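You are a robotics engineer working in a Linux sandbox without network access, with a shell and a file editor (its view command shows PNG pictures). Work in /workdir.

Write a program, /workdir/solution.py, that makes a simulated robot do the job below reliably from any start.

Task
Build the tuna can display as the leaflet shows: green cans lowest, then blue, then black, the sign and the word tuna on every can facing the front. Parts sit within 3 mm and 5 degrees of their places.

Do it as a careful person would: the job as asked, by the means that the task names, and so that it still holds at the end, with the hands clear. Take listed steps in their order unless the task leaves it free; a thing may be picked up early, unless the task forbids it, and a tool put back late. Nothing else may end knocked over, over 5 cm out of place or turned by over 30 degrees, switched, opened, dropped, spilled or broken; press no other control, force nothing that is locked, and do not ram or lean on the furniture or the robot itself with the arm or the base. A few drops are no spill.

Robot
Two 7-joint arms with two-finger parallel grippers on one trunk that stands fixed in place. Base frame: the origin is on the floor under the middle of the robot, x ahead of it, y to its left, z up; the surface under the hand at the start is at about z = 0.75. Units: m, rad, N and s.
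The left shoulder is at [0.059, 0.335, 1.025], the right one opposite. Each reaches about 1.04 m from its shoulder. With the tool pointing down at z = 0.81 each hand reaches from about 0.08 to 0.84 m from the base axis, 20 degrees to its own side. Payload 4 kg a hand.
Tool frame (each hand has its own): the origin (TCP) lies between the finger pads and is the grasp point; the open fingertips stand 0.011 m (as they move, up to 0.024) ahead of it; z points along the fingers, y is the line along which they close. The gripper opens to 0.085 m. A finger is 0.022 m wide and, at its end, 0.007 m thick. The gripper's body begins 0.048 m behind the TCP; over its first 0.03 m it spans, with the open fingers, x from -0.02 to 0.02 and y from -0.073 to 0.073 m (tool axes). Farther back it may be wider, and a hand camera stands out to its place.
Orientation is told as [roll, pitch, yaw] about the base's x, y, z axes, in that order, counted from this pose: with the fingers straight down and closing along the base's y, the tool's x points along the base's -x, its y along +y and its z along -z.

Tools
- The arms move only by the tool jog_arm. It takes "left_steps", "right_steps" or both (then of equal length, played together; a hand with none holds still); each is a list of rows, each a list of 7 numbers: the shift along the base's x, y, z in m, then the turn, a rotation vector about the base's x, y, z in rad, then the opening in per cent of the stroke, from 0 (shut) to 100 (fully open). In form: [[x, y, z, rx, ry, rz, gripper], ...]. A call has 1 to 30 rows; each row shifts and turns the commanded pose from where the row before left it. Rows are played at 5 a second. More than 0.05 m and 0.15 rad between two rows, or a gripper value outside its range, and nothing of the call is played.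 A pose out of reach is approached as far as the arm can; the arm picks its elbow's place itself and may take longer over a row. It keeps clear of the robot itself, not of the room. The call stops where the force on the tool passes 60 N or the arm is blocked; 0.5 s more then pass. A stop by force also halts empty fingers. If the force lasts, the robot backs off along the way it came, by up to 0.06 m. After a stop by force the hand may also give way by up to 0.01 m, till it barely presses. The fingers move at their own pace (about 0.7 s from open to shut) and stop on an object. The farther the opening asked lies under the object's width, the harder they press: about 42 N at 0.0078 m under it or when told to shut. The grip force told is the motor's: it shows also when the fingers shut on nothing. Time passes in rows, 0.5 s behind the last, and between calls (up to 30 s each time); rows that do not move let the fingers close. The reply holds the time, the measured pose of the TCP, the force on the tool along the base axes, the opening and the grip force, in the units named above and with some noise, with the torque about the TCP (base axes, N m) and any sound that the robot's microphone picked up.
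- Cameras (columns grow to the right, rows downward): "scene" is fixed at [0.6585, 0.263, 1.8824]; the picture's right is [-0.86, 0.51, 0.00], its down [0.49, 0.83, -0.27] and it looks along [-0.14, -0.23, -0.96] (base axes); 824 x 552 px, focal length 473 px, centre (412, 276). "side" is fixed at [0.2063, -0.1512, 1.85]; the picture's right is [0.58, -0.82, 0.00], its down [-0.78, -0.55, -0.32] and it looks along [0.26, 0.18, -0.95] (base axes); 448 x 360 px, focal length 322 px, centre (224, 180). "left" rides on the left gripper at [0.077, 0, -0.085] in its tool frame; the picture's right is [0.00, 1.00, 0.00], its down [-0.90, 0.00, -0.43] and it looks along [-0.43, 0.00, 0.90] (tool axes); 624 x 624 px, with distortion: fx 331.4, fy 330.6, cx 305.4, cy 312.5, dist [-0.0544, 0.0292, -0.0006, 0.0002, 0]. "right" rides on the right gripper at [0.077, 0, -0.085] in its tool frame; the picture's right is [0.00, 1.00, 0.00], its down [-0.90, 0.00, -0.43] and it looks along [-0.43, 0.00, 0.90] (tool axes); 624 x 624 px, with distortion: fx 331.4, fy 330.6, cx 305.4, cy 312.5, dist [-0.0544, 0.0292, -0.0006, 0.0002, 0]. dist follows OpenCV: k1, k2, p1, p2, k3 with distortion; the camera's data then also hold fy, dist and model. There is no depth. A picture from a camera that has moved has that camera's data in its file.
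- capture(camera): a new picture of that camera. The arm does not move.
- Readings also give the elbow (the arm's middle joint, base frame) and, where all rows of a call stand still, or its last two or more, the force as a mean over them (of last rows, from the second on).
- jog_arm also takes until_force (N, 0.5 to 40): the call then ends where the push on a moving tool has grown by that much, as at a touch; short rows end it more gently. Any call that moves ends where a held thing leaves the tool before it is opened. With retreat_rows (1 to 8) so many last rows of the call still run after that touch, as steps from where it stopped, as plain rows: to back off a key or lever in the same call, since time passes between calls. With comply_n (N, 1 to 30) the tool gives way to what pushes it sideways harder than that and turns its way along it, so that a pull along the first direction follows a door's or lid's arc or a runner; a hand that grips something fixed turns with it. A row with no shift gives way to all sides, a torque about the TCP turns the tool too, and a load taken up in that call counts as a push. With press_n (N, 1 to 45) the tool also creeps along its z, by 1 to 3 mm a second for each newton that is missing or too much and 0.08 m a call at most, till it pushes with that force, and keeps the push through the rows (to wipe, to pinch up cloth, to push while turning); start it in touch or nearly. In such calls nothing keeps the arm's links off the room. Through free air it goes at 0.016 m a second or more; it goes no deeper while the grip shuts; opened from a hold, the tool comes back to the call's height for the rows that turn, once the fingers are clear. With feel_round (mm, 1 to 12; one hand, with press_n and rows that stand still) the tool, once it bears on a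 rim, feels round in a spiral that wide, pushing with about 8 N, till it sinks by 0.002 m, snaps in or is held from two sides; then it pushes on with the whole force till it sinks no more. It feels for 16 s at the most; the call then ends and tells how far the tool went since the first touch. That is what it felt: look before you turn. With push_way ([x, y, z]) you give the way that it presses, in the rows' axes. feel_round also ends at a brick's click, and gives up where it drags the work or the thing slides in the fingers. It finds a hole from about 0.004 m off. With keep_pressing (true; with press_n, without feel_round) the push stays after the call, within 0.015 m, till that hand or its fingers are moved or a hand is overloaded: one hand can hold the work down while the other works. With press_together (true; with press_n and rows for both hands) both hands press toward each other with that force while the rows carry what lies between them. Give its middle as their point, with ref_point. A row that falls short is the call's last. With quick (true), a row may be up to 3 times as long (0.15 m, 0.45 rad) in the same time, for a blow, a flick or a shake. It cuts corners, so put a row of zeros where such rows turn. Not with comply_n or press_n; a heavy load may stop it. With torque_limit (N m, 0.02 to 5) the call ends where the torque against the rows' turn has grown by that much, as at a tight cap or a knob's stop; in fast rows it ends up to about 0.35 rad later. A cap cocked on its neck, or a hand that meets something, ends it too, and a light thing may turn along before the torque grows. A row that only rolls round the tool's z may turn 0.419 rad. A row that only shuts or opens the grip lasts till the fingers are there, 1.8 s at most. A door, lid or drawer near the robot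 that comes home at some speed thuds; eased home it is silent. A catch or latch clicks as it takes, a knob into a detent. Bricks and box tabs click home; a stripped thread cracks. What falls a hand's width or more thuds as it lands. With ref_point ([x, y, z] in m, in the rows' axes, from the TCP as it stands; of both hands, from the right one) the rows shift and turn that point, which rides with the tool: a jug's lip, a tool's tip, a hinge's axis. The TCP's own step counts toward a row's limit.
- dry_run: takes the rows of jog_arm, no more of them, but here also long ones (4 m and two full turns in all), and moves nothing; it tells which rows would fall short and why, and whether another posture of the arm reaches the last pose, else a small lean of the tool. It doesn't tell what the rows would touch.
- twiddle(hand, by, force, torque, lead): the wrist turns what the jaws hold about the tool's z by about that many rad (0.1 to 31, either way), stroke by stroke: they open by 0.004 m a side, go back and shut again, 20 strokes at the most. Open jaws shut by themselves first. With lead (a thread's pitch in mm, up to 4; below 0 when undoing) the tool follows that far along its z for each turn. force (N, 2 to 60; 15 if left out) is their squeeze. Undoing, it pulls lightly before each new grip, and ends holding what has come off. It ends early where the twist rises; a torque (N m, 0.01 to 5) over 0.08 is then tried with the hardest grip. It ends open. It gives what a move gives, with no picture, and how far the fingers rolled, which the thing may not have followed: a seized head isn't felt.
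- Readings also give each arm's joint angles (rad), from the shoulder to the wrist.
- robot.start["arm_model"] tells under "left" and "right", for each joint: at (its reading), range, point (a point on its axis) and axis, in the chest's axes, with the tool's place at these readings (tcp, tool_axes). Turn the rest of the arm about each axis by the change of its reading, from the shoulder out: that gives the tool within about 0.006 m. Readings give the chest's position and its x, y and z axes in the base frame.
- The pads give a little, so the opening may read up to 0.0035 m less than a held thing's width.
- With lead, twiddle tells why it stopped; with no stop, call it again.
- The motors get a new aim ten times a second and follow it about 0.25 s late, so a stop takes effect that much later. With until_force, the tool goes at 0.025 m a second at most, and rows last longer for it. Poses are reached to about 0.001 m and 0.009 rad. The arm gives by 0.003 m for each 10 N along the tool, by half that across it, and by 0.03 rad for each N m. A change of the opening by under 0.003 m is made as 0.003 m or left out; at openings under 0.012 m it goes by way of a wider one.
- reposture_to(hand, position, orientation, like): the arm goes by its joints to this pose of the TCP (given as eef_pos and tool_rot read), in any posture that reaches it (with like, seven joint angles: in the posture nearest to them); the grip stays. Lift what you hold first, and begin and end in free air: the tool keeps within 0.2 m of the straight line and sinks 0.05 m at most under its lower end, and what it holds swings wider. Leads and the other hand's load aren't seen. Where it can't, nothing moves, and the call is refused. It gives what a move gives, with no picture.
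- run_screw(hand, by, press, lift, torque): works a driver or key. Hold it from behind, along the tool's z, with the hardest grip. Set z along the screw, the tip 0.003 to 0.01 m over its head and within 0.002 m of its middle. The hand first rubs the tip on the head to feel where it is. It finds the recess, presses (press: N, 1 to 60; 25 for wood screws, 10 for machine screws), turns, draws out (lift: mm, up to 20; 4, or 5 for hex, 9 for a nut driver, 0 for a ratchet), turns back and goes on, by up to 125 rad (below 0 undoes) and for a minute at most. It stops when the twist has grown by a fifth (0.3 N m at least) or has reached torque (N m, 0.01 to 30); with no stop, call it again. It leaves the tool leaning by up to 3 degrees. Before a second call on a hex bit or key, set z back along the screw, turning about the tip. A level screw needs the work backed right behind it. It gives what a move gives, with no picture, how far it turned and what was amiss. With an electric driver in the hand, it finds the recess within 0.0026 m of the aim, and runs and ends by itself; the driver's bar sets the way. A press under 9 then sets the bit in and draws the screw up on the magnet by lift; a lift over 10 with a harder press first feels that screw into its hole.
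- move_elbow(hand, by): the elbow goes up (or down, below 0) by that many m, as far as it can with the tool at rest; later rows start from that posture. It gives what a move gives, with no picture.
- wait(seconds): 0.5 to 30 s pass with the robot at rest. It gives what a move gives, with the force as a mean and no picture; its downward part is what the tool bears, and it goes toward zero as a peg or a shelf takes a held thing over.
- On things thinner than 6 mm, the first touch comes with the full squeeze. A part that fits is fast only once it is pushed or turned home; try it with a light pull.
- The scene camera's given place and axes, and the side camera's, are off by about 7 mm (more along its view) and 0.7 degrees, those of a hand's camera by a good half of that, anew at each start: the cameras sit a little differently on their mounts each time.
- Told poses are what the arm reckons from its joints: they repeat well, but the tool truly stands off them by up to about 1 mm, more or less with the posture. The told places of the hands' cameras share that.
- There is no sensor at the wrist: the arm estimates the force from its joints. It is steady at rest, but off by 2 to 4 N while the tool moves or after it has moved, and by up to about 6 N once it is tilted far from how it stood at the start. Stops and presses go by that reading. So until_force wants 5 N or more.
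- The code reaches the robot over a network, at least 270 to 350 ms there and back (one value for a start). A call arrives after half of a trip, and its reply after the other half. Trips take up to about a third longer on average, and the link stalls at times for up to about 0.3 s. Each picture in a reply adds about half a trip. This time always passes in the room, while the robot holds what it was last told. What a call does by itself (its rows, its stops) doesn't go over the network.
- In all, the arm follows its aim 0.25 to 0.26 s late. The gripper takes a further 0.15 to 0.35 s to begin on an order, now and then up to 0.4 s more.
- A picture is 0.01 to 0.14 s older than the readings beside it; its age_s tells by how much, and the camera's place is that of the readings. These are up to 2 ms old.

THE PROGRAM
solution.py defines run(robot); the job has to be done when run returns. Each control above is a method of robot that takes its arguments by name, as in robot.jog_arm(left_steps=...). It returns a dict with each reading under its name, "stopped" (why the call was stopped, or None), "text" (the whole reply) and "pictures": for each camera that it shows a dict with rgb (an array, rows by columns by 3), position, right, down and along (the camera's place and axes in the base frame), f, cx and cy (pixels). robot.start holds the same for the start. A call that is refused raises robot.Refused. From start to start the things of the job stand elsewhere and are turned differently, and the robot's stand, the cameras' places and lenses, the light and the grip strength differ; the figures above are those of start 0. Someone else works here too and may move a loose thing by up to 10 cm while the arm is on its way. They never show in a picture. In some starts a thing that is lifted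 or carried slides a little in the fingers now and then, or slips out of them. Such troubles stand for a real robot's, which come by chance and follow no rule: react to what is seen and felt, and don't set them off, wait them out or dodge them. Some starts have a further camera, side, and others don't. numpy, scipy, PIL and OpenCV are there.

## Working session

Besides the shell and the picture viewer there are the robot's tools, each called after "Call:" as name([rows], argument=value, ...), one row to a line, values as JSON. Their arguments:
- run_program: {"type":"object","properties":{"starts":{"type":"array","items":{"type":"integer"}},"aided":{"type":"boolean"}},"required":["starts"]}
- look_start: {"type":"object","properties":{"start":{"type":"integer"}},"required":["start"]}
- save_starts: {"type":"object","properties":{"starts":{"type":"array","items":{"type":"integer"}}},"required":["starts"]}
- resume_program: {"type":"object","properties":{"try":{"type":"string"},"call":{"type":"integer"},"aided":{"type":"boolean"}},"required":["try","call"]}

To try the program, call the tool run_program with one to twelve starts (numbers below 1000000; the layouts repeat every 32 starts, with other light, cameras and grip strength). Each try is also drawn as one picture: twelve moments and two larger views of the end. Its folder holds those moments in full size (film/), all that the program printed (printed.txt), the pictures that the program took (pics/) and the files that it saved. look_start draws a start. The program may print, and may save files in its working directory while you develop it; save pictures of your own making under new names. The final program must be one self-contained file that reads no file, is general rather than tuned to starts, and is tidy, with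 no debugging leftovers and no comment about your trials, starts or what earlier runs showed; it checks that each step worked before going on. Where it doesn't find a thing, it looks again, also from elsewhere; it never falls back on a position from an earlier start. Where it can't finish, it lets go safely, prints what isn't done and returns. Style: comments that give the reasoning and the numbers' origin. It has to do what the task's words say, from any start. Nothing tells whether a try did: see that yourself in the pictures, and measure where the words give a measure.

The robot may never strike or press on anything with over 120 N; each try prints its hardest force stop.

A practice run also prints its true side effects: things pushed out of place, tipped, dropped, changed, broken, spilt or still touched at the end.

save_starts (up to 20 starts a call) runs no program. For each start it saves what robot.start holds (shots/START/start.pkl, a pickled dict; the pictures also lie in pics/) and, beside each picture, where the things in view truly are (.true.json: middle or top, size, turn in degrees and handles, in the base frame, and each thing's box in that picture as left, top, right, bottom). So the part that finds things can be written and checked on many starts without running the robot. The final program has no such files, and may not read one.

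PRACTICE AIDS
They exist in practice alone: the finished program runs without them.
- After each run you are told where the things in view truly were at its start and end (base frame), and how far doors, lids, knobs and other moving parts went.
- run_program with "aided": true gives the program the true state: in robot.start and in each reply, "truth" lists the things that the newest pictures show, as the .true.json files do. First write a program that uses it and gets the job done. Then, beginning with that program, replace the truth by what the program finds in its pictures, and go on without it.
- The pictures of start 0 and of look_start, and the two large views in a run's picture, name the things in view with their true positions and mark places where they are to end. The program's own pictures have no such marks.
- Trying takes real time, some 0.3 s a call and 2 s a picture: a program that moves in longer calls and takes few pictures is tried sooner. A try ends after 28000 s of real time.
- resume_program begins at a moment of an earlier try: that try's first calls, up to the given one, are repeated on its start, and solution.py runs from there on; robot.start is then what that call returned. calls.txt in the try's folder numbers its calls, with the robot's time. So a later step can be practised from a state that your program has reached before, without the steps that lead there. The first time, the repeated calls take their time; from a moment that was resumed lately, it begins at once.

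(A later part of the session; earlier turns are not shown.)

```bash
cd /workdir; cat src/f_job.py | head -c 29000
```

```text
from e_plan import *  # DEV
# ---------------------------------------------------------------------------- the job

class Mishap(Exception):
    """A step didn't work; it is tried again after a fresh look."""


class Stuck(Exception):
    """The job can't go on."""


# Tool poses (x and y from the bench's origin, z, yaw, lean) for the left hand; the right one
# mirrors them. Calibrating needs the leaflet seen from many directions.
LEAFLET_VIEWS = [(-.30, .10, .98, -10, 25), (-.30, -.02, .90, 15, 25), (-.29, .04, .92, 55, 15),
                 (-.29, .06, .90, 100, 0), (-.30, .03, .93, 150, -20), (-.32, .08, .89, 10, 5)]
TABLE_VIEWS = [(-.36, .26, .93, 10, 20), (-.28, .27, 1.0, 15, 5), (-.27, .40, .98, 25, 5),
               (-.20, .36, .95, 20, 15)]
MORE_TABLE_VIEWS = [(-.27, .30, .93, 70, 10), (-.25, .38, .95, 120, -10), (-.38, .38, .90, 20, 10)]
MIDDLE_VIEWS = [(-.38, .02, .98, 10, 20), (-.32, .12, 1.02, 15, 5), (-.27, .16, .98, -10, 15)]
# These count from a spot that is to be seen, and stand higher by as much as it is above the table.
CLOSE_VIEWS = [(-.06, .10, .85, -65, 32), (-.115, .035, .85, -22, 32), (-.115, -.04, .85, 22, 32)]

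TOUCH = 8         # N; the force reading is off by up to 4 N while the arm moves
SLOW = 1.5 * MM   # a row's length where a part may touch: a stop takes effect after 0.25 s
NUDGES = [(0, 0), (1.2, 0), (-1.2, 0), (0, 1.1), (0, -1.1), (2.4, 0), (-2.4, 0)]  # mm


class Job:
    def __init__(self, robot):
        self.robot = robot
        self.arms = [Arm(robot, "left"), Arm(robot, "right")]
        self.scene = None
        self.dead_ends = 0
        self.barred = []     # poses on the way to which an arm was blocked
        self.begun = None    # the plan that is under way
        self.carried = None  # the same, while its part is in the fingers
        self.sign_limit = 1.7 * MM  # of the 3 mm that are allowed, the rest is for the error of measuring

    # ------------------------------------------------------------------------ getting about

    def travel(self, arm, pose, unwind=False):
        """Along a free path; False if there is none. With unwind, the wrist ends as at home."""
        thing = self.carried.thing if self.carried and self.carried.arm is arm else None
        load = thing and thing.at(inv(self.carried.held))
        opening = arm.opening if thing else arm.asked_opening
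        if any(distance(pose, other) < 0.03 and angle(pose, other) < 20 for other in self.barred):
            return False
        for _ in range(2):
            paths = (path for path in self.scene.best_routes(arm, arm.joints, arm.tool, pose, opening, thing, load)
                     if not unwind or abs(arm.follow(arm.joints, path)[-1] - arm.POSTURE)[4:].max() < 1.5)
            path = next(filter(arm.can_play, paths), None)
            if path is None:
                break
            _ = arm.follow(arm.joints, path)[-1]  # DEV
            if not arm.play(arm.paced(path)):
                if "blocked" in arm.stopped:
                    self.barred.append(pose)
                raise Mishap(f"The {arm.name} arm was {arm.stopped}.")
            if abs(arm.joints - _).max() > 0.3: note("joints differ", arm.joints, _)  # DEV
            if distance(arm.tool, pose) < 0.01 and angle(arm.tool, pose) < 4:
                return True
            print("   SHORT", arm.joints)  # DEV
        note("no route", arm.name, unwind, pose)  # DEV
        return False

    def feel_to(self, arm, pose, step):
        """Goes straight, unless the hand meets something. The force reading wanders, so only a
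        second stop counts."""
        return any(arm.move(pose, step, until_force=TOUCH) for _ in range(2))

    def park(self, arm):
        """Out of the other arm's way, and back to the posture that the joints drift away from."""
        for _ in range(3):
            # Farther in, the elbow keeps off the wall even if the wrist is bent backward.
            unturned = (shift(y=-inward * arm.side) @ tool_pose(*origin(arm.home), yaw_of(arm.tool))
                        for inward in (0.15, 0))
            if (distance(arm.tool, arm.home) < 0.02 or self.travel(arm, arm.home, unwind=True)
                    or any(self.travel(arm, pose) for pose in unturned)):
                return arm.straighten()
            self.feel_to(arm, shift(-0.02, 0, 0.05) @ arm.tool, 5 * MM)
        raise Stuck(f"The {arm.name} arm has no free way back.")

    def call(self, arm):
        """Leaves the bench to this arm."""
        for other in self.arms:
            if other is not arm:
                self.park(other)

    def tour(self, arm, spots, frame=None):
        self.call(arm)
        arm.asked_opening = FULL_OPENING
        frame = self.scene.bench.pose if frame is None else frame
        poses = [frame @ tool_pose(x, arm.side * y, z - TABLE_Z, arm.side * yaw, lean)
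                 for x, y, z, yaw, lean in spots]
        return [arm.look() for pose in poses if self.travel(arm, pose)]

    # ------------------------------------------------------------------------ looking round

    def get_ready(self):
        views = [View(self.robot.start["pictures"][arm.name], arm.opening, np.eye(4)) for arm in self.arms]
        for arm in self.arms:
            arm.straighten()
        for _ in range(2):
            views += [arm.look() for arm in self.arms]
            bench = find_bench(views)
            note("bench", bench)  # DEV
            if bench:
                break
            for arm in self.arms:
                arm.move(shift(0.05, -0.08 * arm.side, 0.05) @ arm.tool)
        else:
            raise Stuck("The bench isn't to be seen.")
        self.scene = Scene(self.arms, bench)
        left, right = map(self.calibrate, self.arms)
        face = replace(self.scene.leaflet, shape=LEAFLET_FACE)
        self.scene.leaflet.pose = fit(face, left + right, slide=0.04, twist=3)[0].pose
        self.scene.built = [self.find_base(left + right)]
        views = []
        for arm, of_base in zip(self.arms, (left, right)):
            self.calibrate_height(arm, of_base)
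            search = self.search(arm, self.tour(arm, TABLE_VIEWS))
            self.scene.loose += find_parts(search, self.scene.missing, self.scene.besides())
            note("survey", *[t for t in self.scene.loose if self.scene.arms_for(t)[0] is arm])  # DEV
            views += search.views
        self.scene.bench = fit_bench(*bench.pose[:2, 3], views, self.scene.besides())
        note("bench", self.scene.bench)  # DEV
        self.find_missing(arm, search.views)

    def calibrate(self, arm):
        views = []
        for rise in (0, 0.03):
            views += self.tour(arm, np.add(LEAFLET_VIEWS, [0, rise, rise, 0, 0]))
            for _ in range(2):  # the second round matches better, as it starts from the first
                arm.mount_error, scatter = calibrate(views, self.scene.leaflet.pose)
                for view in views:
                    view.pose = view.told @ arm.mount_error
            note("calibrated", len(views), scatter * 1000)  # DEV
            if scatter < 0.4 * MM:
                return views
        raise Stuck(f"The {arm.name} camera can't be calibrated.")

    def calibrate_height(self, arm, views):
        """The leaflet tells least where the camera sits along the fingers. That shows in how high
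        the base seems to stand; a third of that is put down to the arm's own error."""
        base, _ = self.refit(self.scene.built[0], views, 4 * MM, self.scene.built[0].pose, (2 * MM, 0.1))
        along = shift(z=(base.pose[2, 3] - TABLE_Z) * 2 / 3)
        note("height", _, along)  # DEV
        arm.mount_error = inv(CAMERA_MOUNT) @ along @ CAMERA_MOUNT @ arm.mount_error

    def find_base(self, views):
        x, y, _ = origin(self.scene.bench.pose)
        for arm in (*self.arms, None):
            found = find_parts(Search(views, (x - 0.43, x - 0.15), (y - 0.3, y + 0.3), 2 * MM), ["base"], [])
            note("base", *found)  # DEV
            if found:
                return found[0]
            views = arm and self.tour(arm, MIDDLE_VIEWS)
        raise Stuck("The display's base isn't to be seen.")

    def search(self, arm, views, step=2 * MM):
        """A search of this arm's half of the bench and of the middle."""
        x, y, _ = origin(self.scene.bench.pose)
        return Search(views, (x - 0.44, x + 0.02), sorted([y - 0.15 * arm.side, y + 0.62 * arm.side]),
                      step, [self.scene.leaflet])

    def find_missing(self, first, views):
        """Looks for parts that aren't accounted for: in these views of the first arm, then from
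        elsewhere. The base's edges can mimic 0.6 of a sign's, so poor fits count only late."""
        scene, other = self.scene, self.arms[first is self.arms[0]]
        seen = {first: list(views), other: []}
        for arm, spots, least in ((first, [], 0.63), (other, TABLE_VIEWS, 0.63),
                                  (first, MIDDLE_VIEWS, 0.6), (other, MIDDLE_VIEWS, 0.6),
                                  (first, MORE_TABLE_VIEWS, 0.47), (other, MORE_TABLE_VIEWS, 0.47)):
            if not scene.missing:
                return
            if spots: print("   MISSING", scene.missing)  # DEV
            self.park(arm)
            seen[arm] += self.tour(arm, spots)
            fine, coarse = (self.search(arm, seen[arm][-7:], step) for step in (2 * MM, 3 * MM))
            scene.loose += find_parts(fine, scene.missing, scene.besides(), 1, 0.63)
            scene.loose += find_parts(coarse, scene.missing, scene.besides(), 2, least)
            note("survey", *[t for t in scene.loose if scene.arms_for(t)[0] is arm])  # DEV

    def refit(self, thing, views, slide, pose, firm=(0.3 * MM, 0.1)):
        """A thing fitted anew near this pose, with the fit's quality."""
        others = self.scene.besides(thing)
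        found, quality = fit(thing.at(pose), views, others, slide=slide, twist=4, firm=firm)
        if thing.kind in CANS:
            turned, match = read_label(found, views, others)
            found = turned if match > 0.55 else found
        return found, quality

    # ------------------------------------------------------------------------ picking up

    def pick(self, plan):
        """Comes nearer in steps and looks at each, since someone may move the part meanwhile."""
        arm, thing, grip = plan.arm, plan.thing, plan.grip
        self.begun = plan
        planned, views = thing.pose, []
        grip.cost += 0.5  # a second try takes another grip, if one is nearly as good
        arm.asked_opening = grip.opening
        if not self.travel(arm, planned @ grip.before @ shift(z=-APPROACH)):
            raise Mishap(f"No free way to the {thing.kind}.")
        for back in (0.04, 0.0, None):
            views.append(arm.look())
            found, quality = self.refit(thing, views[-1:], 6 * MM, thing.pose)
            if quality < 0.4 or distance(found.pose, planned) > 6 * MM or angle(found.pose, planned) > 8:
                note("pick?", back, quality, found)  # DEV
                raise Mishap(f"The {thing.kind} isn't as it was.")
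            if distance(found.pose, thing.pose) > 2 * MM:
                views = views[-1:]
            thing.pose = found.pose
            if len(views) > 1:  # two views also tell how high the hand truly is
                thing.pose = self.refit(thing, views, 2 * MM, thing.pose, (MM, 0.1))[0].pose
            aim = thing.pose @ grip.before @ shift(z=-(back or 0))
            if back is not None and not self.feel_to(arm, aim, 5 * MM):
                if distance(arm.tool, aim) > 4 * MM:
                    raise Mishap(f"The fingers met something beside the {thing.kind}.")
                arm.move(shift(z=MM) @ arm.tool)  # so near the end, that was the table
        note("pick", quality, thing)  # DEV
        plan.picked = thing.at(thing.pose), views[-1]
        arm.grip(0)
        note("gripped", arm.opening * 1000, arm.force)  # DEV
        if abs(arm.opening - grip.width) > 4 * MM:
            raise Mishap(f"The fingers didn't get the {thing.kind}.")
        if thing.kind not in CANS:  # the fingers have pushed it to their middle
            found, quality = self.fit_held(thing, arm.tool @ inv(grip.held), arm.look())
            note("centred", quality, found, grip.held @ inv(arm.tool) @ found.pose)  # DEV
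            if quality > 0.6:
                plan.grip = replace(grip, held=inv(found.pose) @ arm.tool)
        self.carried, plan.held = plan, plan.grip.held

    def lift(self, plan):
        """Straight up and free. From the post that goes slowly, or the hand would stray and jam it."""
        rise = self.scene.lift(plan.part_pose)
        return plan.arm.move(rise @ plan.arm.tool, 0.015 if rise[2, 3] == LIFT else 3 * MM)

    # ------------------------------------------------------------------------ putting down

    def holds(self, plan):
        return plan.arm.opening > plan.grip.width - 6 * MM

    def fit_held(self, thing, pose, view):
        """A part in the fingers, near this pose or slid along the pads, with the fit's quality."""
        guess, others, pads = thing.at(pose), self.scene.besides(thing), view.tool @ turn("x", 90)
        slid = (fit(guess, [view], others, pads, 5 * MM * n, 3 * n, (0.5 * MM, 0.4)) for n in (1, 2, 3))
        return functools.reduce(likelier, slid, fit(guess, [view], others, pose, 1.5 * MM, 1, (MM, 0.7)))

    def look_at_held(self, plan):
        """Takes a view and finds the part in the fingers in it. If it has slid, the plan's grip
        is put right. In that view the part then counts as a piece of the hand."""
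        arm, thing = plan.arm, plan.thing
        view = arm.look()
        if not self.holds(plan):
            raise Mishap(f"The {thing.kind} has slipped out of the fingers.")
        guess = thing.at(arm.tool @ inv(plan.grip.held))
        found = track_label(*plan.picked, guess, view) if thing.kind in CANS else None
        quality = 9  # DEV
        if found is None:
            found, quality = self.fit_held(thing, guess.pose, view)
            if quality < 0.5 or angle(found.pose, guess.pose) > 10:
                note("held?", quality, found)  # DEV
                raise Mishap(f"The {thing.kind} has shifted too far in the fingers.")
            if thing.kind in CANS:
                found = track_label(*plan.picked, found, view) or found
        note("held", quality, found, inv(guess.pose) @ found.pose)  # DEV
        plan.held = inv(found.pose) @ arm.tool
        if distance(found.pose, guess.pose) > 2 * MM or angle(found.pose, guess.pose) > 1.8:
            print("   SLID", thing.kind, np.round(origin(inv(guess.pose) @ found.pose) * 1000, 1), round(angle(found.pose, guess.pose), 1))  # DEV
            plan.grip = replace(plan.grip, held=plan.held)
        view.hand.append(found)
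        return view

    def find_support(self, support, views, held=None, slide=4 * MM):
        """The base or a shelf as these views show it, which includes how far the arm is off in
        height."""
        found, quality = fit(support, views, self.scene.besides(support, held), slide=slide, twist=3, firm=(MM, 0.2))
        note("support", quality, found, inv(support.pose) @ found.pose)  # DEV
        if quality < 0.4:
            raise Mishap(f"The {support.kind} isn't as it was.")
        self.scene.slide(support, found.pose)
        return found

    def find_post_top(self, plan, view):
        """How far the post's top is from where it should be: the post can lean by 3 degrees. The
        part hides it, so the hand looks from nearby, unturned to keep the arm's errors the same."""
        arm, thing, post = plan.arm, plan.thing, plan.place.support
        top = post.skin[post.skin[:, 2] > post.skin[:, 2].max() - 0.04]
        views, start = [], arm.tool
        for y in (0.03, -0.03, 0):
            poses = [shift(x, y, z) @ start for x in (-0.04, -0.065, -0.09) for z in (-0.008, -0.04)]
            seen = [view.would_see(pose, top, []).mean() for pose in poses]
            for share, pose in sorted(zip(np.round(seen, 1), poses), key=lambda pair: -pair[0]):
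                if len(views) < 2 and share > 0.3 and self.travel(arm, pose):
                    views.append(self.look_at_held(plan))
                    break
        if not views or not self.travel(arm, start):
            raise Mishap(f"No free way for the {thing.kind}.")
        found, quality = fit(post, views, self.scene.besides(post, thing), slide=7 * MM, twist=0, firm=(MM, 1))
        note("post", quality, found, inv(post.pose) @ found.pose)  # DEV
        if quality < 0.4:
            raise Mishap("The post isn't as it was.")
        end = [0, 0, POST_LENGTH * MM / 2]
        return shift(*apply(found.pose, end) - apply(post.pose, end))

    def insert(self, plan):
        """Lowers the part into its place, and checks that it went all the way down. If it didn't,
        it is tried again a little off, mostly along the line of sight, where pictures tell least."""
        arm, thing, place = plan.arm, plan.thing, plan.place
        on_post = place.support.kind == "post"
        views = [self.look_at_held(plan)]
        for ahead, aside in NUDGES:
            nudge = shift(*apply(turn("z", yaw_of(arm.tool)), [ahead * MM, aside * MM, 0]))
            if on_post:
                nudge = nudge @ self.find_post_top(plan, views[-1])
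            for _ in range(4):
                if not on_post:  # fitted to the same pictures, so that the camera's errors cancel
                    place = replace(place, support=self.find_support(plan.place.support, views, thing))
                if self.scene.room_to_place(arm, thing, plan.place, plan.grip, -2 * MM) < -2 * MM:
                    raise Mishap(f"The {thing.kind} has slid so that the hand has no room.")
                mouth = nudge @ place.pose(place.depth + 3 * MM)
                miss = inv(mouth) @ plan.part_pose
                note("miss", miss)  # DEV
                if np.linalg.norm(origin(miss) * [1, 1, 0.1]) < 0.6 * MM and angle(miss, np.eye(4)) < 1:
                    break
                # The joints stick in small steps to the side, so the hand always comes from above.
                above = shift(z=9 * MM) @ mouth @ plan.held
                arm.play(line(arm.tool, above, 5 * MM) + line(above, mouth @ plan.held, 3 * MM))
                views = [views[0], self.look_at_held(plan)]
            # What goes over the post ends above the socket, so that the post stands upright.
            seat = shift(z=nudge[2, 3]) @ place.pose() if on_post else nudge @ place.pose()
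            stages = [(shift(z=-9 * MM) @ mouth, SLOW), (shift(z=4 * MM) @ seat, 4 * MM), (shift(z=-MM) @ seat, SLOW)]
            for pose, step in stages if place.depth > 0.01 else stages[-1:]:
                aim = pose @ plan.held
                if not arm.move(aim, step, until_force=TOUCH) or distance(arm.tool, aim) > 3 * MM:
                    break
            note("down", bool(arm.stopped), arm.force, (origin(arm.tool) - origin(aim)) * 1000)  # DEV
            self.look_at_held(plan)
            note("seat", inv(seat) @ plan.part_pose)  # DEV
            if plan.part_pose[2, 3] - seat[2, 3] < min(place.depth / 2, 4 * MM):
                return
            print("   RETRY", thing.kind)  # DEV
            arm.move(shift(z=mouth[2, 3] + 0.02 - plan.part_pose[2, 3]) @ arm.tool, 3 * MM)
            views = [self.look_at_held(plan)]
        raise Mishap(f"The {thing.kind} doesn't go into its place.")

    def set_down(self, arm, pose):
        """Lowers the hand to this pose, or till what it holds stands on the table."""
        if self.feel_to(arm, shift(z=5 * MM) @ pose, 3 * MM):
            arm.move(shift(z=-MM) @ pose, SLOW, until_force=TOUCH)

    def let_go(self, arm, opening):
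        arm.grip(opening)
        self.carried = None
        arm.move(arm.tool @ shift(z=-APPROACH), 0.015)

    def carry(self, plan):
        arm, thing, place = plan.arm, plan.thing, plan.place
        if not self.lift(plan):
            raise Mishap(f"The {thing.kind} didn't come up ({arm.stopped}).")
        if not self.travel(arm, place.pose(place.depth + HOVER) @ plan.grip.held):
            raise Mishap(f"There is no free way for the {thing.kind}.")
        if place.seated:
            self.insert(plan)
        else:
            self.look_at_held(plan)
            self.set_down(arm, place.pose() @ plan.held)

    def transfer(self, plan):
        arm, thing, place = plan.arm, plan.thing, plan.place
        note("PLAN", thing.kind, arm.name, place.support.kind, yaw_of(plan.grip.held), 180 - tilt_of(plan.grip.held), plan.grip.width * 1000)  # DEV
        self.pick(plan)
        if plan.grip.width:
            self.carry(plan)
        else:
            way = shift(*origin(place.pose() - thing.pose)[:2])
            arm.move(way @ arm.tool, 4 * MM, press_n=10, push_way=[0, 0, -1])
            note("dragged", arm.force, arm.stopped, way)  # DEV
        self.let_go(arm, plan.grip.width + RELEASE)
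        thing.pose, self.begun = place.pose(), None

    # ------------------------------------------------------------------------ after a mishap

    def set_aside(self, plan):
        """Puts what the hand holds on a free spot, or else back where it came from."""
        arm, thing, grip = plan.arm, plan.thing, plan.grip
        yaws = yaw_of(plan.picked[0].pose) + np.array([0, 45, -45, 90, -90, 135, -135, 180])
        ways = [turn("z", yaw) @ attitude for attitude in attitudes(thing.kind) for yaw in yaws]
        spots = (place.pose() @ grip.held for place in self.scene.free_places(arm, thing, ways)
                 if self.scene.room_to_place(arm, thing, place, grip) >= 0)
        for pose in itertools.chain(itertools.islice(spots, 12), [plan.picked[1].tool]):
            if self.travel(arm, shift(z=LIFT) @ pose):
                self.set_down(arm, pose)
                return self.let_go(arm, grip.width + RELEASE)
        self.set_down(arm, shift(z=TABLE_Z - arm.tool[2, 3]) @ arm.tool)
        self.let_go(arm, grip.width + RELEASE)

    def empty_hand(self):
        """Backs out of the plan that is under way."""
        plan, arm = self.begun, self.begun.arm
        arm.grip(arm.asked_opening)  # a stop halts the fingers; if the part is gone, they shut
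        if self.carried and self.holds(plan):
            self.lift(plan)
            self.set_aside(plan)
        elif self.carried:
            self.carried = None
            arm.look()  # DEV
            arm.move(shift(z=LIFT) @ arm.tool)
        elif distance(arm.tool, plan.thing.pose @ plan.grip.before) < APPROACH - 0.01:
            self.let_go(arm, plan.grip.opening)
        self.begun = None

    def suspect(self, kind):
        """What wants a close look after a mishap: the part, or the base if the hand was over it."""
        base = self.scene.built[0]
        if not self.begun:
            return next((thing for thing in self.scene.loose if thing.kind == kind), base)
        return base if np.hypot(*origin(self.begun.arm.tool - base.pose)[:2]) < 0.18 else self.begun.thing

    def recover(self, suspect):
        """A part that falls or is moved may push others, so all on that side are looked at again."""
        scene, plan = self.scene, self.begun
        arm, lost = (plan.arm, plan.thing) if plan else (scene.arms_for(suspect)[0], suspect)
        if plan:
            self.empty_hand()
        self.park(arm)
        views = self.tour(arm, CLOSE_VIEWS, shift(*suspect.pose[:2, 3], TABLE_Z + 0.06))
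        scene.loose = [thing for thing in scene.loose if thing is not lost]
        if suspect.kind == "base":
            found, quality = self.refit(suspect, views, 0.015, suspect.pose, (MM, 0.2))
            note("base again", quality, found)  # DEV
            scene.slide(suspect, (found if quality > 0.4 else self.find_base(views)).pose)
        views += self.tour(arm, TABLE_VIEWS)
        for thing in [thing for thing in scene.loose if scene.arms_for(thing)[0] is arm]:
            found, quality = self.refit(thing, views, 7 * MM, thing.pose)
            thing.pose = found.pose
            if credit(found, quality, views, scene.besides(thing)) < 0.47:
                note("gone", quality, found)  # DEV
                scene.loose.remove(thing)
        self.find_missing(arm, views)

    # ------------------------------------------------------------------------ the steps

    def review(self, places):
        """Looks at the display from three sides. Gives the part in each place as it sits on the
        base, or None where it isn't to be seen."""
        base = self.scene.built[0]
        nearer = max(self.arms, key=lambda arm: arm.side * base.pose[1, 3])
        views = self.tour(nearer, CLOSE_VIEWS, shift(*base.pose[:2, 3], places[0].seated.middle[2]))
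        as_seen = self.find_support(base, views).pose @ inv(base.pose)
        results = []
        for place in places:
            thing, seat = place.seated, as_seen @ place.pose()
            if thing.kind == "sign":
                framed = Thing("sign", FRAMED_SIGN, seat)
                found, quality = fit(framed, views, self.scene.besides(thing), firm=(MM, 1))
            else:
                found, quality = self.refit(thing, views, 6 * MM, seat, (MM, 1))
            note("review", quality, found, inv(seat) @ found.pose, len(views))  # DEV
            results.append(found.at(inv(as_seen) @ found.pose) if quality > 0.35 else None)
        return results

    def right_post(self, sign, place):
        """The post has play in its socket, and the laden shelves keep it as it leans. So the sign
        is moved to its place without lifting it, which takes the post along."""
        way = shift(*(origin(place.pose()) - origin(sign.pose))[:2])
        plan = self.scene.plan_move(sign, place)
        print("   RIGHTING", np.round(origin(way) * 1000, 1))  # DEV
        if plan:
            self.call(plan.arm)
            self.pick(plan)
            plan.arm.move(way @ plan.picked[0].pose @ plan.held, SLOW, until_force=TOUCH)
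            self.let_go(plan.arm, plan.grip.width + RELEASE)
            self.begun = None

    def approve(self, places):
        """Whether the parts in these places sit right. One that doesn't counts as loose again."""
        for place, found in zip(places, self.review(places)):
            seat, thing = place.pose(), place.seated
            # All the way down, a can is held to 1 mm by its pocket; the post's lean is put right last.
            if not found or abs(found.pose - seat)[2, 3] > 3 * MM or distance(found.pose, seat) > 8 * MM or (
                    abs(yaw_of(inv(seat) @ found.pose)) > 3.5 or tilt_of(found.pose) > 4.5):
                print("   BAD?", thing.kind)  # DEV
                self.scene.built.remove(thing)
                self.scene.loose.append(thing.at(found.pose if found else seat))
                return False
            if thing.kind == "sign" and distance(found.pose, seat) > self.sign_limit:
                self.sign_limit = min(self.sign_limit + 0.4 * MM, 3 * MM)
                thing.pose = found.pose
                self.right_post(thing, place)
                return False
        return True

    def advance(self, goal):
        """Makes one move toward filling a place. Where there is none, a fresh look may show one."""
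        plan = self.scene.choose(goal)
        self.dead_ends = 0 if plan else self.dead_ends + 1
        if not plan:
            raise (Mishap if self.dead_ends < 3 else Stuck)(f"There is no {goal.seated.kind} that a hand can bring.")
        self.transfer(plan)
        if plan.place is goal:
            goal.seated.pose = goal.pose()
            self.scene.loose.remove(plan.thing)
            self.scene.built.append(goal.seated)

    def build(self):
        """Takes the leaflet's steps in their order, and checks each before the next one."""
        self.get_ready()
        built = self.scene.built
        steps = leaflet_steps(built[0])
        steps = dev_steps(self, steps)  # DEV
        number, suspect, tries = 0, None, Counter()
        while number < len(steps):
            kind = steps[number][0].seated.kind
            empty = [place for place in steps[number] if place.seated not in built]
            tries[len(built)] += 1
            if tries[len(built)] > 16:
                raise Stuck(f"The {kind} won't go to its place.")
            try:
                if suspect:
                    self.recover(suspect)
                    suspect = None
                for arm in self.arms:
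                    self.park(arm)
                if empty:
                    self.advance(empty[0])
                elif self.approve(steps[number]):
                    number += 1
            except Mishap as mishap:
                print(mishap)
                suspect = suspect or self.suspect(kind)
                if suspect is built[0] and self.carried and number and empty == steps[number]:
                    number -= 1  # the part may have fallen on
```

```bash
cd /workdir; cat src/f_job.py | tail -n 40; cat src/d_arm.py
```

```text
            empty = [place for place in steps[number] if place.seated not in built]
            tries[len(built)] += 1
            if tries[len(built)] > 16:
                raise Stuck(f"The {kind} won't go to its place.")
            try:
                if suspect:
                    self.recover(suspect)
                    suspect = None
                for arm in self.arms:
                    self.park(arm)
                if empty:
                    self.advance(empty[0])
                elif self.approve(steps[number]):
                    number += 1
            except Mishap as mishap:
                print(mishap)
                suspect = suspect or self.suspect(kind)
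                if suspect is built[0] and self.carried and number and empty == steps[number]:
                    number -= 1  # the part may have fallen onto the step before

    def finish(self):
        """Leaves the hands empty and clear."""
        if self.begun:
            self.empty_hand()
        for arm in self.arms if self.scene else ():
            self.park(arm)


def run(robot):
    job = Job(robot)
    try:
        job.build()
        print("The display is built.")
    except (Stuck, Mishap, robot.Refused) as reason:
        built = Counter(thing.kind for thing in job.scene.built) if job.scene else Counter()
        print("Not done:", reason, "Still to be placed:", ", ".join((KIT - built).elements()))
    try:
        job.finish()
    except (Stuck, Mishap, robot.Refused) as reason:
        print("The hands aren't clear:", reason)
from c_find import *  # DEV
# ---------------------------------------------------------------------------- an arm

class Arm:
    """One arm: its readings, a model of how it will move, and the calls that move it."""

    REACH = 0.722        # shoulder to wrist; stretched it is 0.735, where the arm can't steer
    WRIST = 0.31         # from the TCP back to the wrist joint
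    POSTURE = [0.0, 0.0, 0.0, 1.8, 0.0, 1.4, 2.8]  # the joints at home

    def __init__(self, robot, name):
        self.robot, self.name, self.side = robot, name, 1 if name == "left" else -1
        model = robot.start["arm_model"][name]
        chest = shift(*robot.start["chest position"])
        self.points = apply(chest, model["point"])
        self.axes = unit(np.array(model["axis"]))
        self.modelled_at = np.array(model["at"])
        self.low, self.high = np.add(model["range"], [0.2, -0.2]).T  # the robot shuns the ends
        self.modelled_tool = chest @ shift(*model["tcp"])
        self.modelled_tool[:3, :3] = Rotation.from_matrix(np.array(model["tool_axes"]).T).as_matrix()
        self.home = tool_pose(0.36, 0.33 * self.side, 1.08, 20 * self.side)
        self.mount_error = np.eye(4)
        self.asked_opening = FULL_OPENING
        self.read(robot.start)

    def read(self, reply):
        self.joints = np.array(reply[self.name + "_joint angles"])
        roll, pitch, yaw = np.degrees(reply[self.name + "_tool_rot"])
        self.tool = tool_pose(*reply[self.name + "_eef_pos"], yaw, -pitch, roll)
        self.opening = reply[self.name + "_opening"]
        self.force = np.array(reply[self.name + "_contact_force"])
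        self.stopped = reply["stopped"]

    def chain(self, joints):
        """The tool's pose, and a point on each joint's axis and that axis, at these angles."""
        turns = Rotation.from_rotvec(self.axes * (joints - self.modelled_at)[:, None]).as_matrix()
        pose, points, axes = np.eye(4), np.zeros((7, 3)), np.zeros((7, 3))
        for i, (point, axis, matrix) in enumerate(zip(self.points, self.axes, turns)):
            points[i], axes[i] = pose[:3, :3] @ point + pose[:3, 3], pose[:3, :3] @ axis
            pose[:3, :3] = pose[:3, :3] @ matrix
            pose[:3, 3] = points[i] - pose[:3, :3] @ point
        return pose @ self.modelled_tool, points, axes

    def follow(self, joints, poses):
        """The joint angles along a path, from these on, or None if the arm can't keep to it. Like
        the robot, this takes the smallest joint steps and works round a joint that is at its end."""
        result = [joints]
        for pose in poses:
            before = joints
            for _ in range(6):
                tool, points, axes = self.chain(joints)
                miss = np.r_[origin(pose) - origin(tool), rotation_between(tool, pose)]
                if np.linalg.norm(miss) < 0.002:
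                    break
                jacobian = np.r_[np.cross(axes, origin(tool) - points).T, axes.T]
                for _ in range(2):
                    step = jacobian.T @ np.linalg.solve(jacobian @ jacobian.T + 1e-5 * np.eye(6), miss)
                    at_end = ((joints <= self.low) & (step < 0)) | ((joints >= self.high) & (step > 0))
                    jacobian[:, at_end] = 0
                joints = np.clip(joints + step, self.low, self.high)
            else:
                return None
            if abs(joints - before).max() > 0.7:  # so fast only close to a singular posture
                return None
            result.append(joints)
        return np.array(result)

    def reaches(self, pose):
        return 0.28 < np.linalg.norm(apply(pose, [0, 0, -self.WRIST]) - self.points[1]) < self.REACH

    def may_spin(self, joints, poses):
        """A quick test before follow: the path is in reach and doesn't wind the wrist far too far."""
        spin = sum(np.arctan2(b[:3, 0] @ a[:3, 1], b[:3, 0] @ a[:3, 0]) for a, b in zip(poses, poses[1:]))
        sense = self.axes[6] @ self.modelled_tool[:3, 2]
        return abs(joints[6] + sense * spin) < self.high[6] + 2 and all(map(self.reaches, poses[1:]))

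    def paced(self, poses):
        """The same path, with more rows where a joint would have to go faster than 1.25 rad/s."""
        steps = abs(np.diff(self.follow(self.joints, poses), axis=0)).max(axis=1)
        return [pose for a, b, step in zip([self.tool, *poses], poses, steps)
                for pose in line(a, b, 0.05, rows=int(step / 0.25) + 1)]

    def rows(self, poses):
        percent = float(np.clip(100 * self.asked_opening / FULL_OPENING, 0, 100))
        return [[*(origin(b) - origin(a)).tolist(), *rotation_between(a, b).round(6).tolist(), percent]
                for a, b in zip([self.tool, *poses], poses)]

    def can_play(self, poses):
        """Asks the robot itself: near a singular posture its joints may go another way."""
        some = poses[::-1][::1 + len(poses) // 30][::-1]
        return f"{self.name} hand would fall short" not in self.robot.dry_run(**{self.name + "_steps": self.rows(some)})

    def play(self, poses, **options):
        """Goes through the poses. False if the robot stopped it."""
        rows = self.rows(poses)
        for first in range(0, len(rows), 30):
            self.read(self.robot.jog_arm(**{self.name + "_steps": rows[first:first + 30]}, **options))
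            if self.stopped:
                return False
        return True

    def move(self, pose, step=0.03, **options):
        return self.play(line(self.tool, pose, step), **options)

    def reposture(self, position, lean, like):
        orientation = np.radians([0, -lean, yaw_of(self.home)]).tolist()
        try:
            self.read(self.robot.reposture_to(hand=self.name, position=list(position),
                                              orientation=orientation, like=list(like)))
        except self.robot.Refused:
            print("   REFUSED reposture", lean, self.joints)  # DEV
            return False
        return True

    def straighten(self):
        """From high above the bench: to the home pose with the elbow up and the wrist unwound."""
        home = origin(self.home)
        if distance(self.tool, self.home) < 0.02 and abs(self.joints - self.POSTURE).max() < 0.4:
            return
        if self.reposture(home, 0, self.POSTURE):
            return
        # A wrist that is bent backward can only be rolled over while it is nearly straight.
        self.move(tool_pose(home[0], self.tool[1, 3], home[2], yaw_of(self.tool)))
        for like in (self.joints, self.POSTURE):
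            self.reposture([0.58, self.tool[1, 3], 1.25], 70, like)
        if not self.reposture(home, 0, self.POSTURE):
            self.reposture(home, 0, self.joints)

    def grip(self, opening):
        self.asked_opening = opening
        self.play([self.tool] * 2)

    def rest(self, seconds=0.5):
        self.read(self.robot.wait(seconds=seconds))

    def look(self):
        """The arm is still creeping when a move returns, and a picture is older than its pose."""
        self.rest()
        picture = self.robot.capture(camera=self.name)["pictures"][self.name]
        return View(picture, self.opening, self.mount_error)
```

```bash
cd /workdir; cat src/e_plan.py
```

```text
from d_arm import *  # DEV
# ---------------------------------------------------------------------------- planning

@dataclass
class Grip:
    """The tool's pose in a part's frame: as the hand goes for it, and once it is held."""
    before: np.ndarray
    held: np.ndarray
    width: float
    opening: float
    cost: float


@functools.lru_cache(maxsize=None)
def grips(kind):
    """All ways to hold a part. A hand that leans to its camera's side sees the part's foot and
    its place best, and keeps clear of the post; those grips cost least."""

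    def grip(spot, width, yaw, lean, depth, cost, spare=16):
        """The fingertips stand depth mm beyond that spot of the part."""
        pose = tool_pose(*np.multiply(spot, MM), yaw, lean) @ shift(z=depth * MM - tip_ahead(width * MM))
        return Grip(pose, pose, width * MM, (width + spare) * MM, cost)

    def to_table(height, lean):
        """The depth that leaves a leaning pad's lower corner 1.5 mm over the table."""
        lean = np.radians(abs(lean))
        return (height - 1.5 - 11 * np.sin(lean)) / np.cos(lean)

    def turned(ways, pose):
        return [replace(way, before=pose @ way.before, held=pose @ way.held) for way in ways]

    def tipping(ways, tips):
        """Close to the wall the hand has to lean out: shutting, the fingers tip the part to them."""
        return [replace(way, opening=min(way.opening + tip * MM, 0.078), cost=way.cost + tip / 20,
                        before=shift(edge) @ turn("y", np.sign(edge) * tip) @ shift(-edge) @ way.held)
                for way in ways for edge in (-way.width / 2, way.width / 2) for tip in tips]

    upside_down = part(kind, np.eye(4)).flipped("x").pose
    if kind in CANS:  # the fingertips end 3 mm or more above the pockets' rims
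        ways = [grip((0, 0, 24), 53, yaw, lean, 14, abs(lean - 18) / 20, spare=12)
                for lean in (-90, -58, 45, -12, 0, 10, 18, 28) for yaw in range(0, 360, 15)]
        return ways + turned(ways[:72], upside_down)  # the steep ones are for a fallen can
    if kind == "post":  # either end may go down and either face to the front
        ways = [grip((0, 0, z), width, yaw, lean, to_table(half, 90 - lean), abs(lean - 48) / 20 + abs(z) / 60)
                for width, half, yaw in ((30, 6, 0), (12, 15, 90))
                for z in (-25, 0, 25, 50) for lean in (40, 48, 56, 65, 80)]
        return [replace(way, before=turn("x", a) @ turn("z", b) @ way.held)
                for way in ways for a in (0, 180) for b in (0, 180)]
    if kind == "sign":
        ways = [grip((0, 0, 36), 24, yaw, lean, 18, abs(lean - 20) / 30, spare=24)
                for yaw in (90, 270) for lean in (-58, -45, -30, -15, 0, 15, 25, 35, 45)]
        flat = [grip((0, 0, 14), 50, yaw, lean, to_table(12, lean), 1)
                for yaw in (90, 270) for lean in (-45, 0, 30, 45)]
        faces = [shift(z=25 * MM) @ turn("y", side) @ shift(z=-12 * MM) for side in (90, -90)]
        fallen = turned(ways, upside_down) + turned(flat, faces[0]) + turned(flat, faces[1])
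        return ways + tipping(ways, (10, 20, 30)) + fallen
    # The more the fingers lean over the tray, the farther back on the tab they have to be.
    by_tab = [grip((abs(lean) / 6 - 7, 0, 6), 46, yaw, lean, to_table(6, lean), abs(lean - 25) / 30)
              for yaw in (0, 180) for lean in (-12, 0, 12, 20, 28, 35, 42)]
    by_tray = [grip((ROW_X, y, 6), 58.6, yaw, lean, to_table(6, lean), 1 + abs(lean - 15) / 30, spare=12)
               for y in (-45, 45) for yaw in (90, 270) for lean in (-25, -12, 0, 12, 25)]
    return by_tab + by_tray


@dataclass(eq=False)
class Place:
    """Where a part is to go: its pose on a support, and how far it slides down into that."""
    support: Thing
    offset: np.ndarray
    depth: float = 0.0
    seated: Thing = None  # stands for the part once it is built in

    def pose(self, height=0.0):
        return shift(z=height) @ self.support.pose @ self.offset


def leaflet_steps(base):
    """The steps that follow the base in the leaflet, each as the places that it fills."""

    def place(kind, support, spot, depth):
        offset = shift(*np.multiply(spot, MM))
        return Place(support, offset, depth * MM, part(kind, support.pose @ offset))

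    def on_post(kind, depth):
        return place(kind, steps[0][0].seated, (0, 0, POST_LENGTH / 2 - depth), depth)

    steps = [[place("post", base, (0, 0, PLATE + POST_LENGTH / 2), SOCKET_TOP - PLATE)]]
    tier, floor, free = base, PLATE, POST_LENGTH
    for kind, count, shelf_kind in zip(CANS, (4, 3, 2), ("long shelf", "short shelf", None)):
        row = sorted((np.arange(count) - (count - 1) / 2) * PITCH, key=abs)
        steps.append([place(kind, tier, (ROW_X, y, floor), RIM) for y in row])
        free -= CAN_HEIGHT
        if shelf_kind:
            steps.append([on_post(shelf_kind, free)])
            tier, floor, free = steps[-1][0].seated, SHELF_FLOOR, free - SHELF_FLOOR
    return steps + [[on_post("sign", SIGN_SOCKET)]]


@dataclass
class Plan:
    arm: Arm
    thing: Thing
    grip: Grip
    place: Place
    picked: tuple = None     # once it is gripped: the part as it stood, and the last view of it there
    held: np.ndarray = None  # the tool's pose in the part's frame, as last seen

    @property
    def part_pose(self):
        return self.arm.tool @ inv(self.held)


APPROACH = 0.08  # the open hand comes and goes this far along its own axis
SAG = 0.012      # room that is left under a part, in case it slides down in the fingers
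LIFT = 0.06      # lifts a part over the cans
HOVER = 0.025    # over the mouth of its place
RELEASE = 0.008  # by how much the fingers open to let go: 4 mm a side fits between the cans
MOST_STRAIN = 2.4


class Scene:
    """What stands where, and the planning of moves through it."""

    def __init__(self, arms, bench):
        self.arms, self.bench = arms, bench
        self.leaflet = Thing("leaflet", LEAFLET, bench.pose @ SHEET)
        self.loose, self.built = [], []
        self.most_strain = MOST_STRAIN

    @property
    def missing(self):
        return list((KIT - Counter(thing.kind for thing in self.built + self.loose)).elements())

    def arms_for(self, thing):
        """The arm on a thing's own side, and the other one."""
        return self.arms[::1 if thing.middle[1] > self.bench.pose[1, 3] else -1]

    def slide(self, thing, pose):
        """Notes that a built part has slid to this pose. The base is loose, and takes all along."""
        move = shift(*pose[:2, 3]) @ turn("z", yaw_of(pose) - yaw_of(thing.pose)) @ shift(*-thing.pose[:2, 3])
        for other in self.built if thing.kind == "base" else [thing]:
            other.pose = move @ other.pose

    def on_bench(self, thing):
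        return BENCH.distance(apply(inv(self.bench.pose), thing.skin) * [1, 1, 0]).max() <= 0

    def besides(self, *things):
        """All that stands on the bench but these."""
        return [self.leaflet] + [other for other in self.built + self.loose if other not in things]

    def obstacles(self, arm, *besides):
        idle = [Thing("hand", Cylinder(100, -355, 25), other.tool) for other in self.arms if other is not arm]
        return [Thing("walls", WALLS, self.bench.pose), *idle, *self.besides(*besides)]

    def strain(self, arm, postures):
        """Above 1 where a move leaves little room for the model's errors: where the elbow, which
        is 0.13 m thick, gets within 0.06 m of a wall, or a joint turns by over 0.3 rad in a row."""
        if postures is None:
            return np.inf
        elbows = np.array([arm.chain(posture)[1][3] for posture in postures])
        gaps = np.maximum(WALLS.distance(apply(inv(self.bench.pose), elbows)) - 0.065, MM)
        return max(min(0.06, 1.3 * gaps[0]) / gaps.min(), abs(np.diff(postures, axis=0)).max() / 0.3)

    def follow(self, arm, joints, poses):
        """The joint angles at the end of a path, or None if the arm can't take it."""
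        postures = None if joints is None else arm.follow(joints, poses)
        return postures[-1] if self.strain(arm, postures) < self.most_strain else None

    def routes(self, start, end, loaded):
        """Ways from start to end, low and direct ones first: up, toward the robot, across while
        turning, and down again."""
        level = loaded and abs(tilt_of(start @ loaded.pose) - tilt_of(end @ loaded.pose)) < 45
        if not loaded:
            yield [line(start, end, laps=laps) for laps in (0, 1, -1)]
        for rise, room, across in itertools.product((0, 0.04, 0.09, 0.16), (0, 0.2, 0.33), (1, 0, 2)):
            z = max(start[2, 3], end[2, 3]) + rise
            vias = [pose.copy() for pose in (start, start, end, end)]
            for via in vias:
                via[2, 3] = z
            for via in vias[1:3]:
                via[0, 3] = min(via[0, 3], self.bench.pose[0, 3] - room)
                via[1, 3] = (start, via, end)[across][1, 3]
            lead = line(start, vias[0]) + line(vias[0], vias[1])
            tail = line(vias[2], vias[3]) + line(vias[3], end)
            yield [lead + line(vias[1], vias[2], level=level, laps=laps) + tail for laps in (0, 1, -1)]

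    def free_routes(self, arm, joints, start, end, opening, thing=None, load=None):
        """Free paths for the hand, each with its strain. If thing is carried, load is that thing
        in the tool's frame."""
        obstacles = [self.bench, *self.obstacles(arm, thing)]

        def gap(pose):
            skin = apply(pose, load.skin if load else np.zeros((0, 3)))
            carried = clearance(np.r_[skin, skin - [0, 0, SAG]], obstacles, enough=0.01)
            return min(hand_clearance(pose, opening, obstacles, 0.01), carried)

        needed = min(0.008, gap(start) - 0.5 * MM, gap(end) - 0.5 * MM)
        for paths in self.routes(start, end, load) if gap(end) > -3 * MM else ():
            for path in sorted(paths, key=len)[:2]:
                if arm.may_spin(joints, [start, *path]) and all(gap(pose) > needed for pose in path[::4]):
                    strain = self.strain(arm, arm.follow(joints, path))
                    if strain < self.most_strain and all(gap(pose) > needed for pose in path):
                        yield strain, path

    def best_routes(self, *trip):
        """Up to eight free paths, the strained ones last."""
        strained = []
        for strain, path in itertools.islice(self.free_routes(*trip), 8):
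            if strain <= 1:
                yield path
            else:
                strained.append((strain + 0.05 * len(strained), path))
        yield from (path for _, path in sorted(strained, key=lambda pair: pair[0]))

    def arrive(self, arm, joints, *trip):
        """The joint angles after the best free path, or None."""
        path = None if joints is None else next(self.best_routes(arm, joints, *trip), None)
        return None if path is None else arm.follow(joints, path)[-1]

    def lift(self, pose):
        """The move that frees a part at this pose: over the cans, or all the way off the post."""
        below = apply(self.built[0].pose, [0, 0, (PLATE + POST_LENGTH) * MM]) - origin(pose)
        return shift(z=max(below[2] + HOVER, 0) if np.hypot(*below[:2]) < 0.02 else LIFT)

    def room_to_pick(self, arm, thing, grip):
        """The smallest gap while the hand comes, shuts and lifts; below 0 if it can't."""
        tool = thing.pose @ grip.before
        stages = [(tool, grip.opening), (tool, grip.width), (tool @ shift(z=-0.03), grip.opening),
                  (tool @ shift(z=-APPROACH), grip.opening), (self.lift(thing.pose) @ tool, grip.width)]
        return self.room(arm, thing, stages)

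    def room_to_place(self, arm, thing, place, grip, least=0.0):
        tool, opening = place.pose() @ grip.held, grip.width + RELEASE
        stages = [(tool @ shift(z=-back), opening) for back in (0, 0.03, APPROACH)]
        stages += [(shift(z=z) @ tool, grip.width) for z in np.linspace(0, place.depth + HOVER, 3)]
        return self.room(arm, thing, stages, least)

    def room(self, arm, thing, stages, least=0.0):
        if not all(arm.reaches(tool) and tool[2, 2] < -0.3 for tool, _ in stages):
            return -1.0
        gap, obstacles = 0.008, self.obstacles(arm, thing)
        for tool, opening in stages:
            gap = hand_clearance(tool, opening, obstacles, gap)
            if gap < least or hand_clearance(tool, opening, [self.bench], 0) < -3 * MM:
                return -1.0
        return gap

    def feasible(self, plan):
        """Plays the whole transfer through on the arm's model."""
        arm, thing, grip, place = plan.arm, plan.thing, plan.grip, plan.place
        pick, put = thing.pose @ grip.before, place.pose() @ grip.held
        near, lifted = pick @ shift(z=-APPROACH), self.lift(thing.pose) @ pick
        over = shift(z=place.depth + HOVER) @ put
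        joints = self.arrive(arm, arm.joints, arm.tool, near, grip.opening)
        joints = self.follow(arm, joints, line(near, pick) + line(pick, lifted))
        joints = self.arrive(arm, joints, lifted, over, grip.width, thing, thing.at(inv(grip.held)))
        return self.follow(arm, joints, line(over, put) + line(put, put @ shift(z=-APPROACH))) is not None

    def options(self, arm, thing, place, choice):
        """Plans with the grips of this choice that have room at both ends, the best first."""
        options = []
        for grip in choice:
            here = self.room_to_pick(arm, thing, grip)
            there = self.room_to_place(arm, thing, place, grip) if here >= 0 else -1
            if there >= 0:
                options.append((grip.cost - (here + there) / 0.005, Plan(arm, thing, grip, place)))
        return [plan for _, plan in sorted(options, key=lambda option: option[0])]

    def unhandiness(self, point):
        """How far a point is from the middle of an arm's side, where the hand can lean all ways."""
        x, y, _ = apply(inv(self.bench.pose), point)
        return np.hypot(x + 0.26, abs(y) - 0.32)

    def free_places(self, arm, thing, ways):
        """Spots on the table with room for the fingers all round, the handiest first, each in
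        all of these attitudes."""
        spots = itertools.product(np.arange(-0.36, -0.08, 0.04), arm.side * np.arange(0.2, 0.52, 0.05), [-TABLE_Z])
        for spot in sorted(spots, key=lambda spot: self.unhandiness(apply(self.bench.pose, spot))):
            for attitude in ways:
                place = Place(self.bench, shift(*spot) @ resting(thing.kind, attitude).pose)
                there = thing.at(place.pose())
                if self.on_bench(there) and clearance(there.skin, self.obstacles(arm, thing)) > 0.02:
                    yield place

    def plan_stopover(self, arm, thing, ways, next_move):
        """A move to a spot on the table, in one of these attitudes, from where there is a next move."""
        ways = [turn("z", arm.side * yaw) @ way for yaw in (20, -20, 70, -70, 115, -115, 160, -160) for way in ways]
        taking = [grip for grip in grips(thing.kind) if self.room_to_pick(arm, thing, grip) >= 0]
        places = itertools.islice(self.free_places(arm, thing, ways), 100 if taking else 0)
        for plans in itertools.islice(filter(None, (self.options(arm, thing, p, taking) for p in places)), 20):
            plan = next(filter(self.feasible, plans[:3]), None)
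            if plan:
                now, thing.pose = thing.pose, plan.place.pose()
                leads_on, thing.pose = next_move(), now
                if leads_on:
                    return plan
        return None

    def plan_righting(self, arm, thing):
        """One grip tips a part by a quarter turn, round the line along which the fingers close. So
        what is upside down goes onto its side first, and so does a sign that lies flat."""
        if thing.pose[2, 2] < -0.7 or (thing.kind == "sign" and abs(thing.pose[2, 0]) > 0.7):
            ways = [turn("x", 90) @ turn("z", roll) for roll in range(0, 360, 90 if thing.kind in CANS else 180)]
            return self.plan_stopover(arm, thing, ways, lambda: self.plan_righting(arm, thing))
        return self.plan_stopover(arm, thing, [np.eye(4)], lambda: True)

    def plan_move(self, thing, goal):
        """The next move toward having this part at the goal, or None. The arm on the part's own
        side is asked first, for the other one would have to reach over the display."""
        near, far = self.arms_for(thing)
        as_it_is = [levelled(thing)]
        if thing.kind != "post" and tilt_of(thing.pose) > 45:
            return (self.plan_righting(near, thing)
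                    or self.plan_stopover(near, thing, as_it_is, lambda: self.plan_righting(near, thing))
                    or self.plan_righting(far, thing)
                    or self.plan_stopover(far, thing, as_it_is, lambda: self.plan_righting(far, thing)))
        if is_askew(thing):  # its tilt isn't known well enough to build it in from there
            return (self.plan_stopover(near, thing, as_it_is, lambda: True)
                    or self.plan_stopover(far, thing, as_it_is, lambda: True))
        fitting = {arm: [grip for grip in grips(thing.kind) if self.room_to_place(arm, thing, goal, grip) >= 0]
                   for arm in self.arms}

        def direct(arm):
            return next(filter(self.feasible, self.options(arm, thing, goal, fitting[arm])[:10]), None)

        laid_out = attitudes("post") if thing.kind == "post" else [np.eye(4)]
        return (direct(near)
                or (fitting[near] and self.plan_stopover(near, thing, laid_out, lambda: direct(near)))
                or direct(far)
                or self.plan_stopover(near, thing, laid_out, lambda: direct(far))
                or self.plan_stopover(far, thing, laid_out, lambda: direct(far)))

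    def plan_clearing(self, thing):
        """A move that takes a neighbour out of the fingers' way, or None."""
        gaps = {other: clearance(thing.skin, [other]) for other in self.loose if other is not thing}
        for other in sorted(gaps, key=gaps.get):
            plan = gaps[other] < 0.05 and self.plan_stopover(
                self.arms_for(other)[0], other, [levelled(other)], lambda: clearance(thing.skin, [other]) > 0.05)
            if plan:
                return plan
        return None

    def plan_drag(self, thing):
        """Where no finger fits beside a part, the shut fingertips draw it into the open by its top."""
        arm, _ = self.arms_for(thing)
        obstacles = self.obstacles(arm, thing)

        def gain(way):
            gaps = [clearance(thing.skin + share * origin(way), obstacles) for share in np.linspace(0, 1, 12)]
            free = self.on_bench(thing.at(way @ thing.pose)) and min(gaps) > min(gaps[0], 4 * MM) - MM
            nearer = self.unhandiness(thing.middle) - self.unhandiness(apply(way, thing.middle))
            return gaps[-1] - gaps[0] + 0.3 * nearer if free else 0

        way = max((shift(*apply(turn("z", yaw), [length, 0, 0]))
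                   for length in (0.04, 0.08, 0.14, 0.2) for yaw in range(0, 360, 15)), key=gain)
        top = thing.middle[2] + resting(thing.kind, levelled(thing)).middle[2] - TABLE_Z
        for lean, yaw in itertools.product((10, 25, 40), sorted(range(-150, 181, 30), key=abs)):
            tool = tool_pose(*thing.middle[:2], top, yaw, lean) @ shift(-11 * MM, 0, -tip_ahead(0))
            grip = Grip(inv(thing.pose) @ tool, inv(thing.pose) @ tool, 0, 0, 0)
            plan = Plan(arm, thing, grip, Place(self.bench, inv(self.bench.pose) @ way @ thing.pose))
            if gain(way) > 0.01 and self.options(arm, thing, plan.place, [grip]) and self.feasible(plan):
                return plan
        return None

    def choose(self, goal):
        """The next move toward filling a place, or None. It is planned with less strain than is
        allowed when it is made, for the arm never goes quite like its model."""
        things = sorted((thing for thing in self.loose if thing.kind == goal.seated.kind),
                        key=lambda thing: distance(thing.pose, goal.pose()))
        planners = (lambda thing: self.plan_move(thing, goal), self.plan_clearing, self.plan_drag)
        plan = None
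        for planner, self.most_strain, thing in itertools.product(planners, (1.5, 2.1), things):
            plan = plan or planner(thing)
        self.most_strain = MOST_STRAIN
        return plan
```

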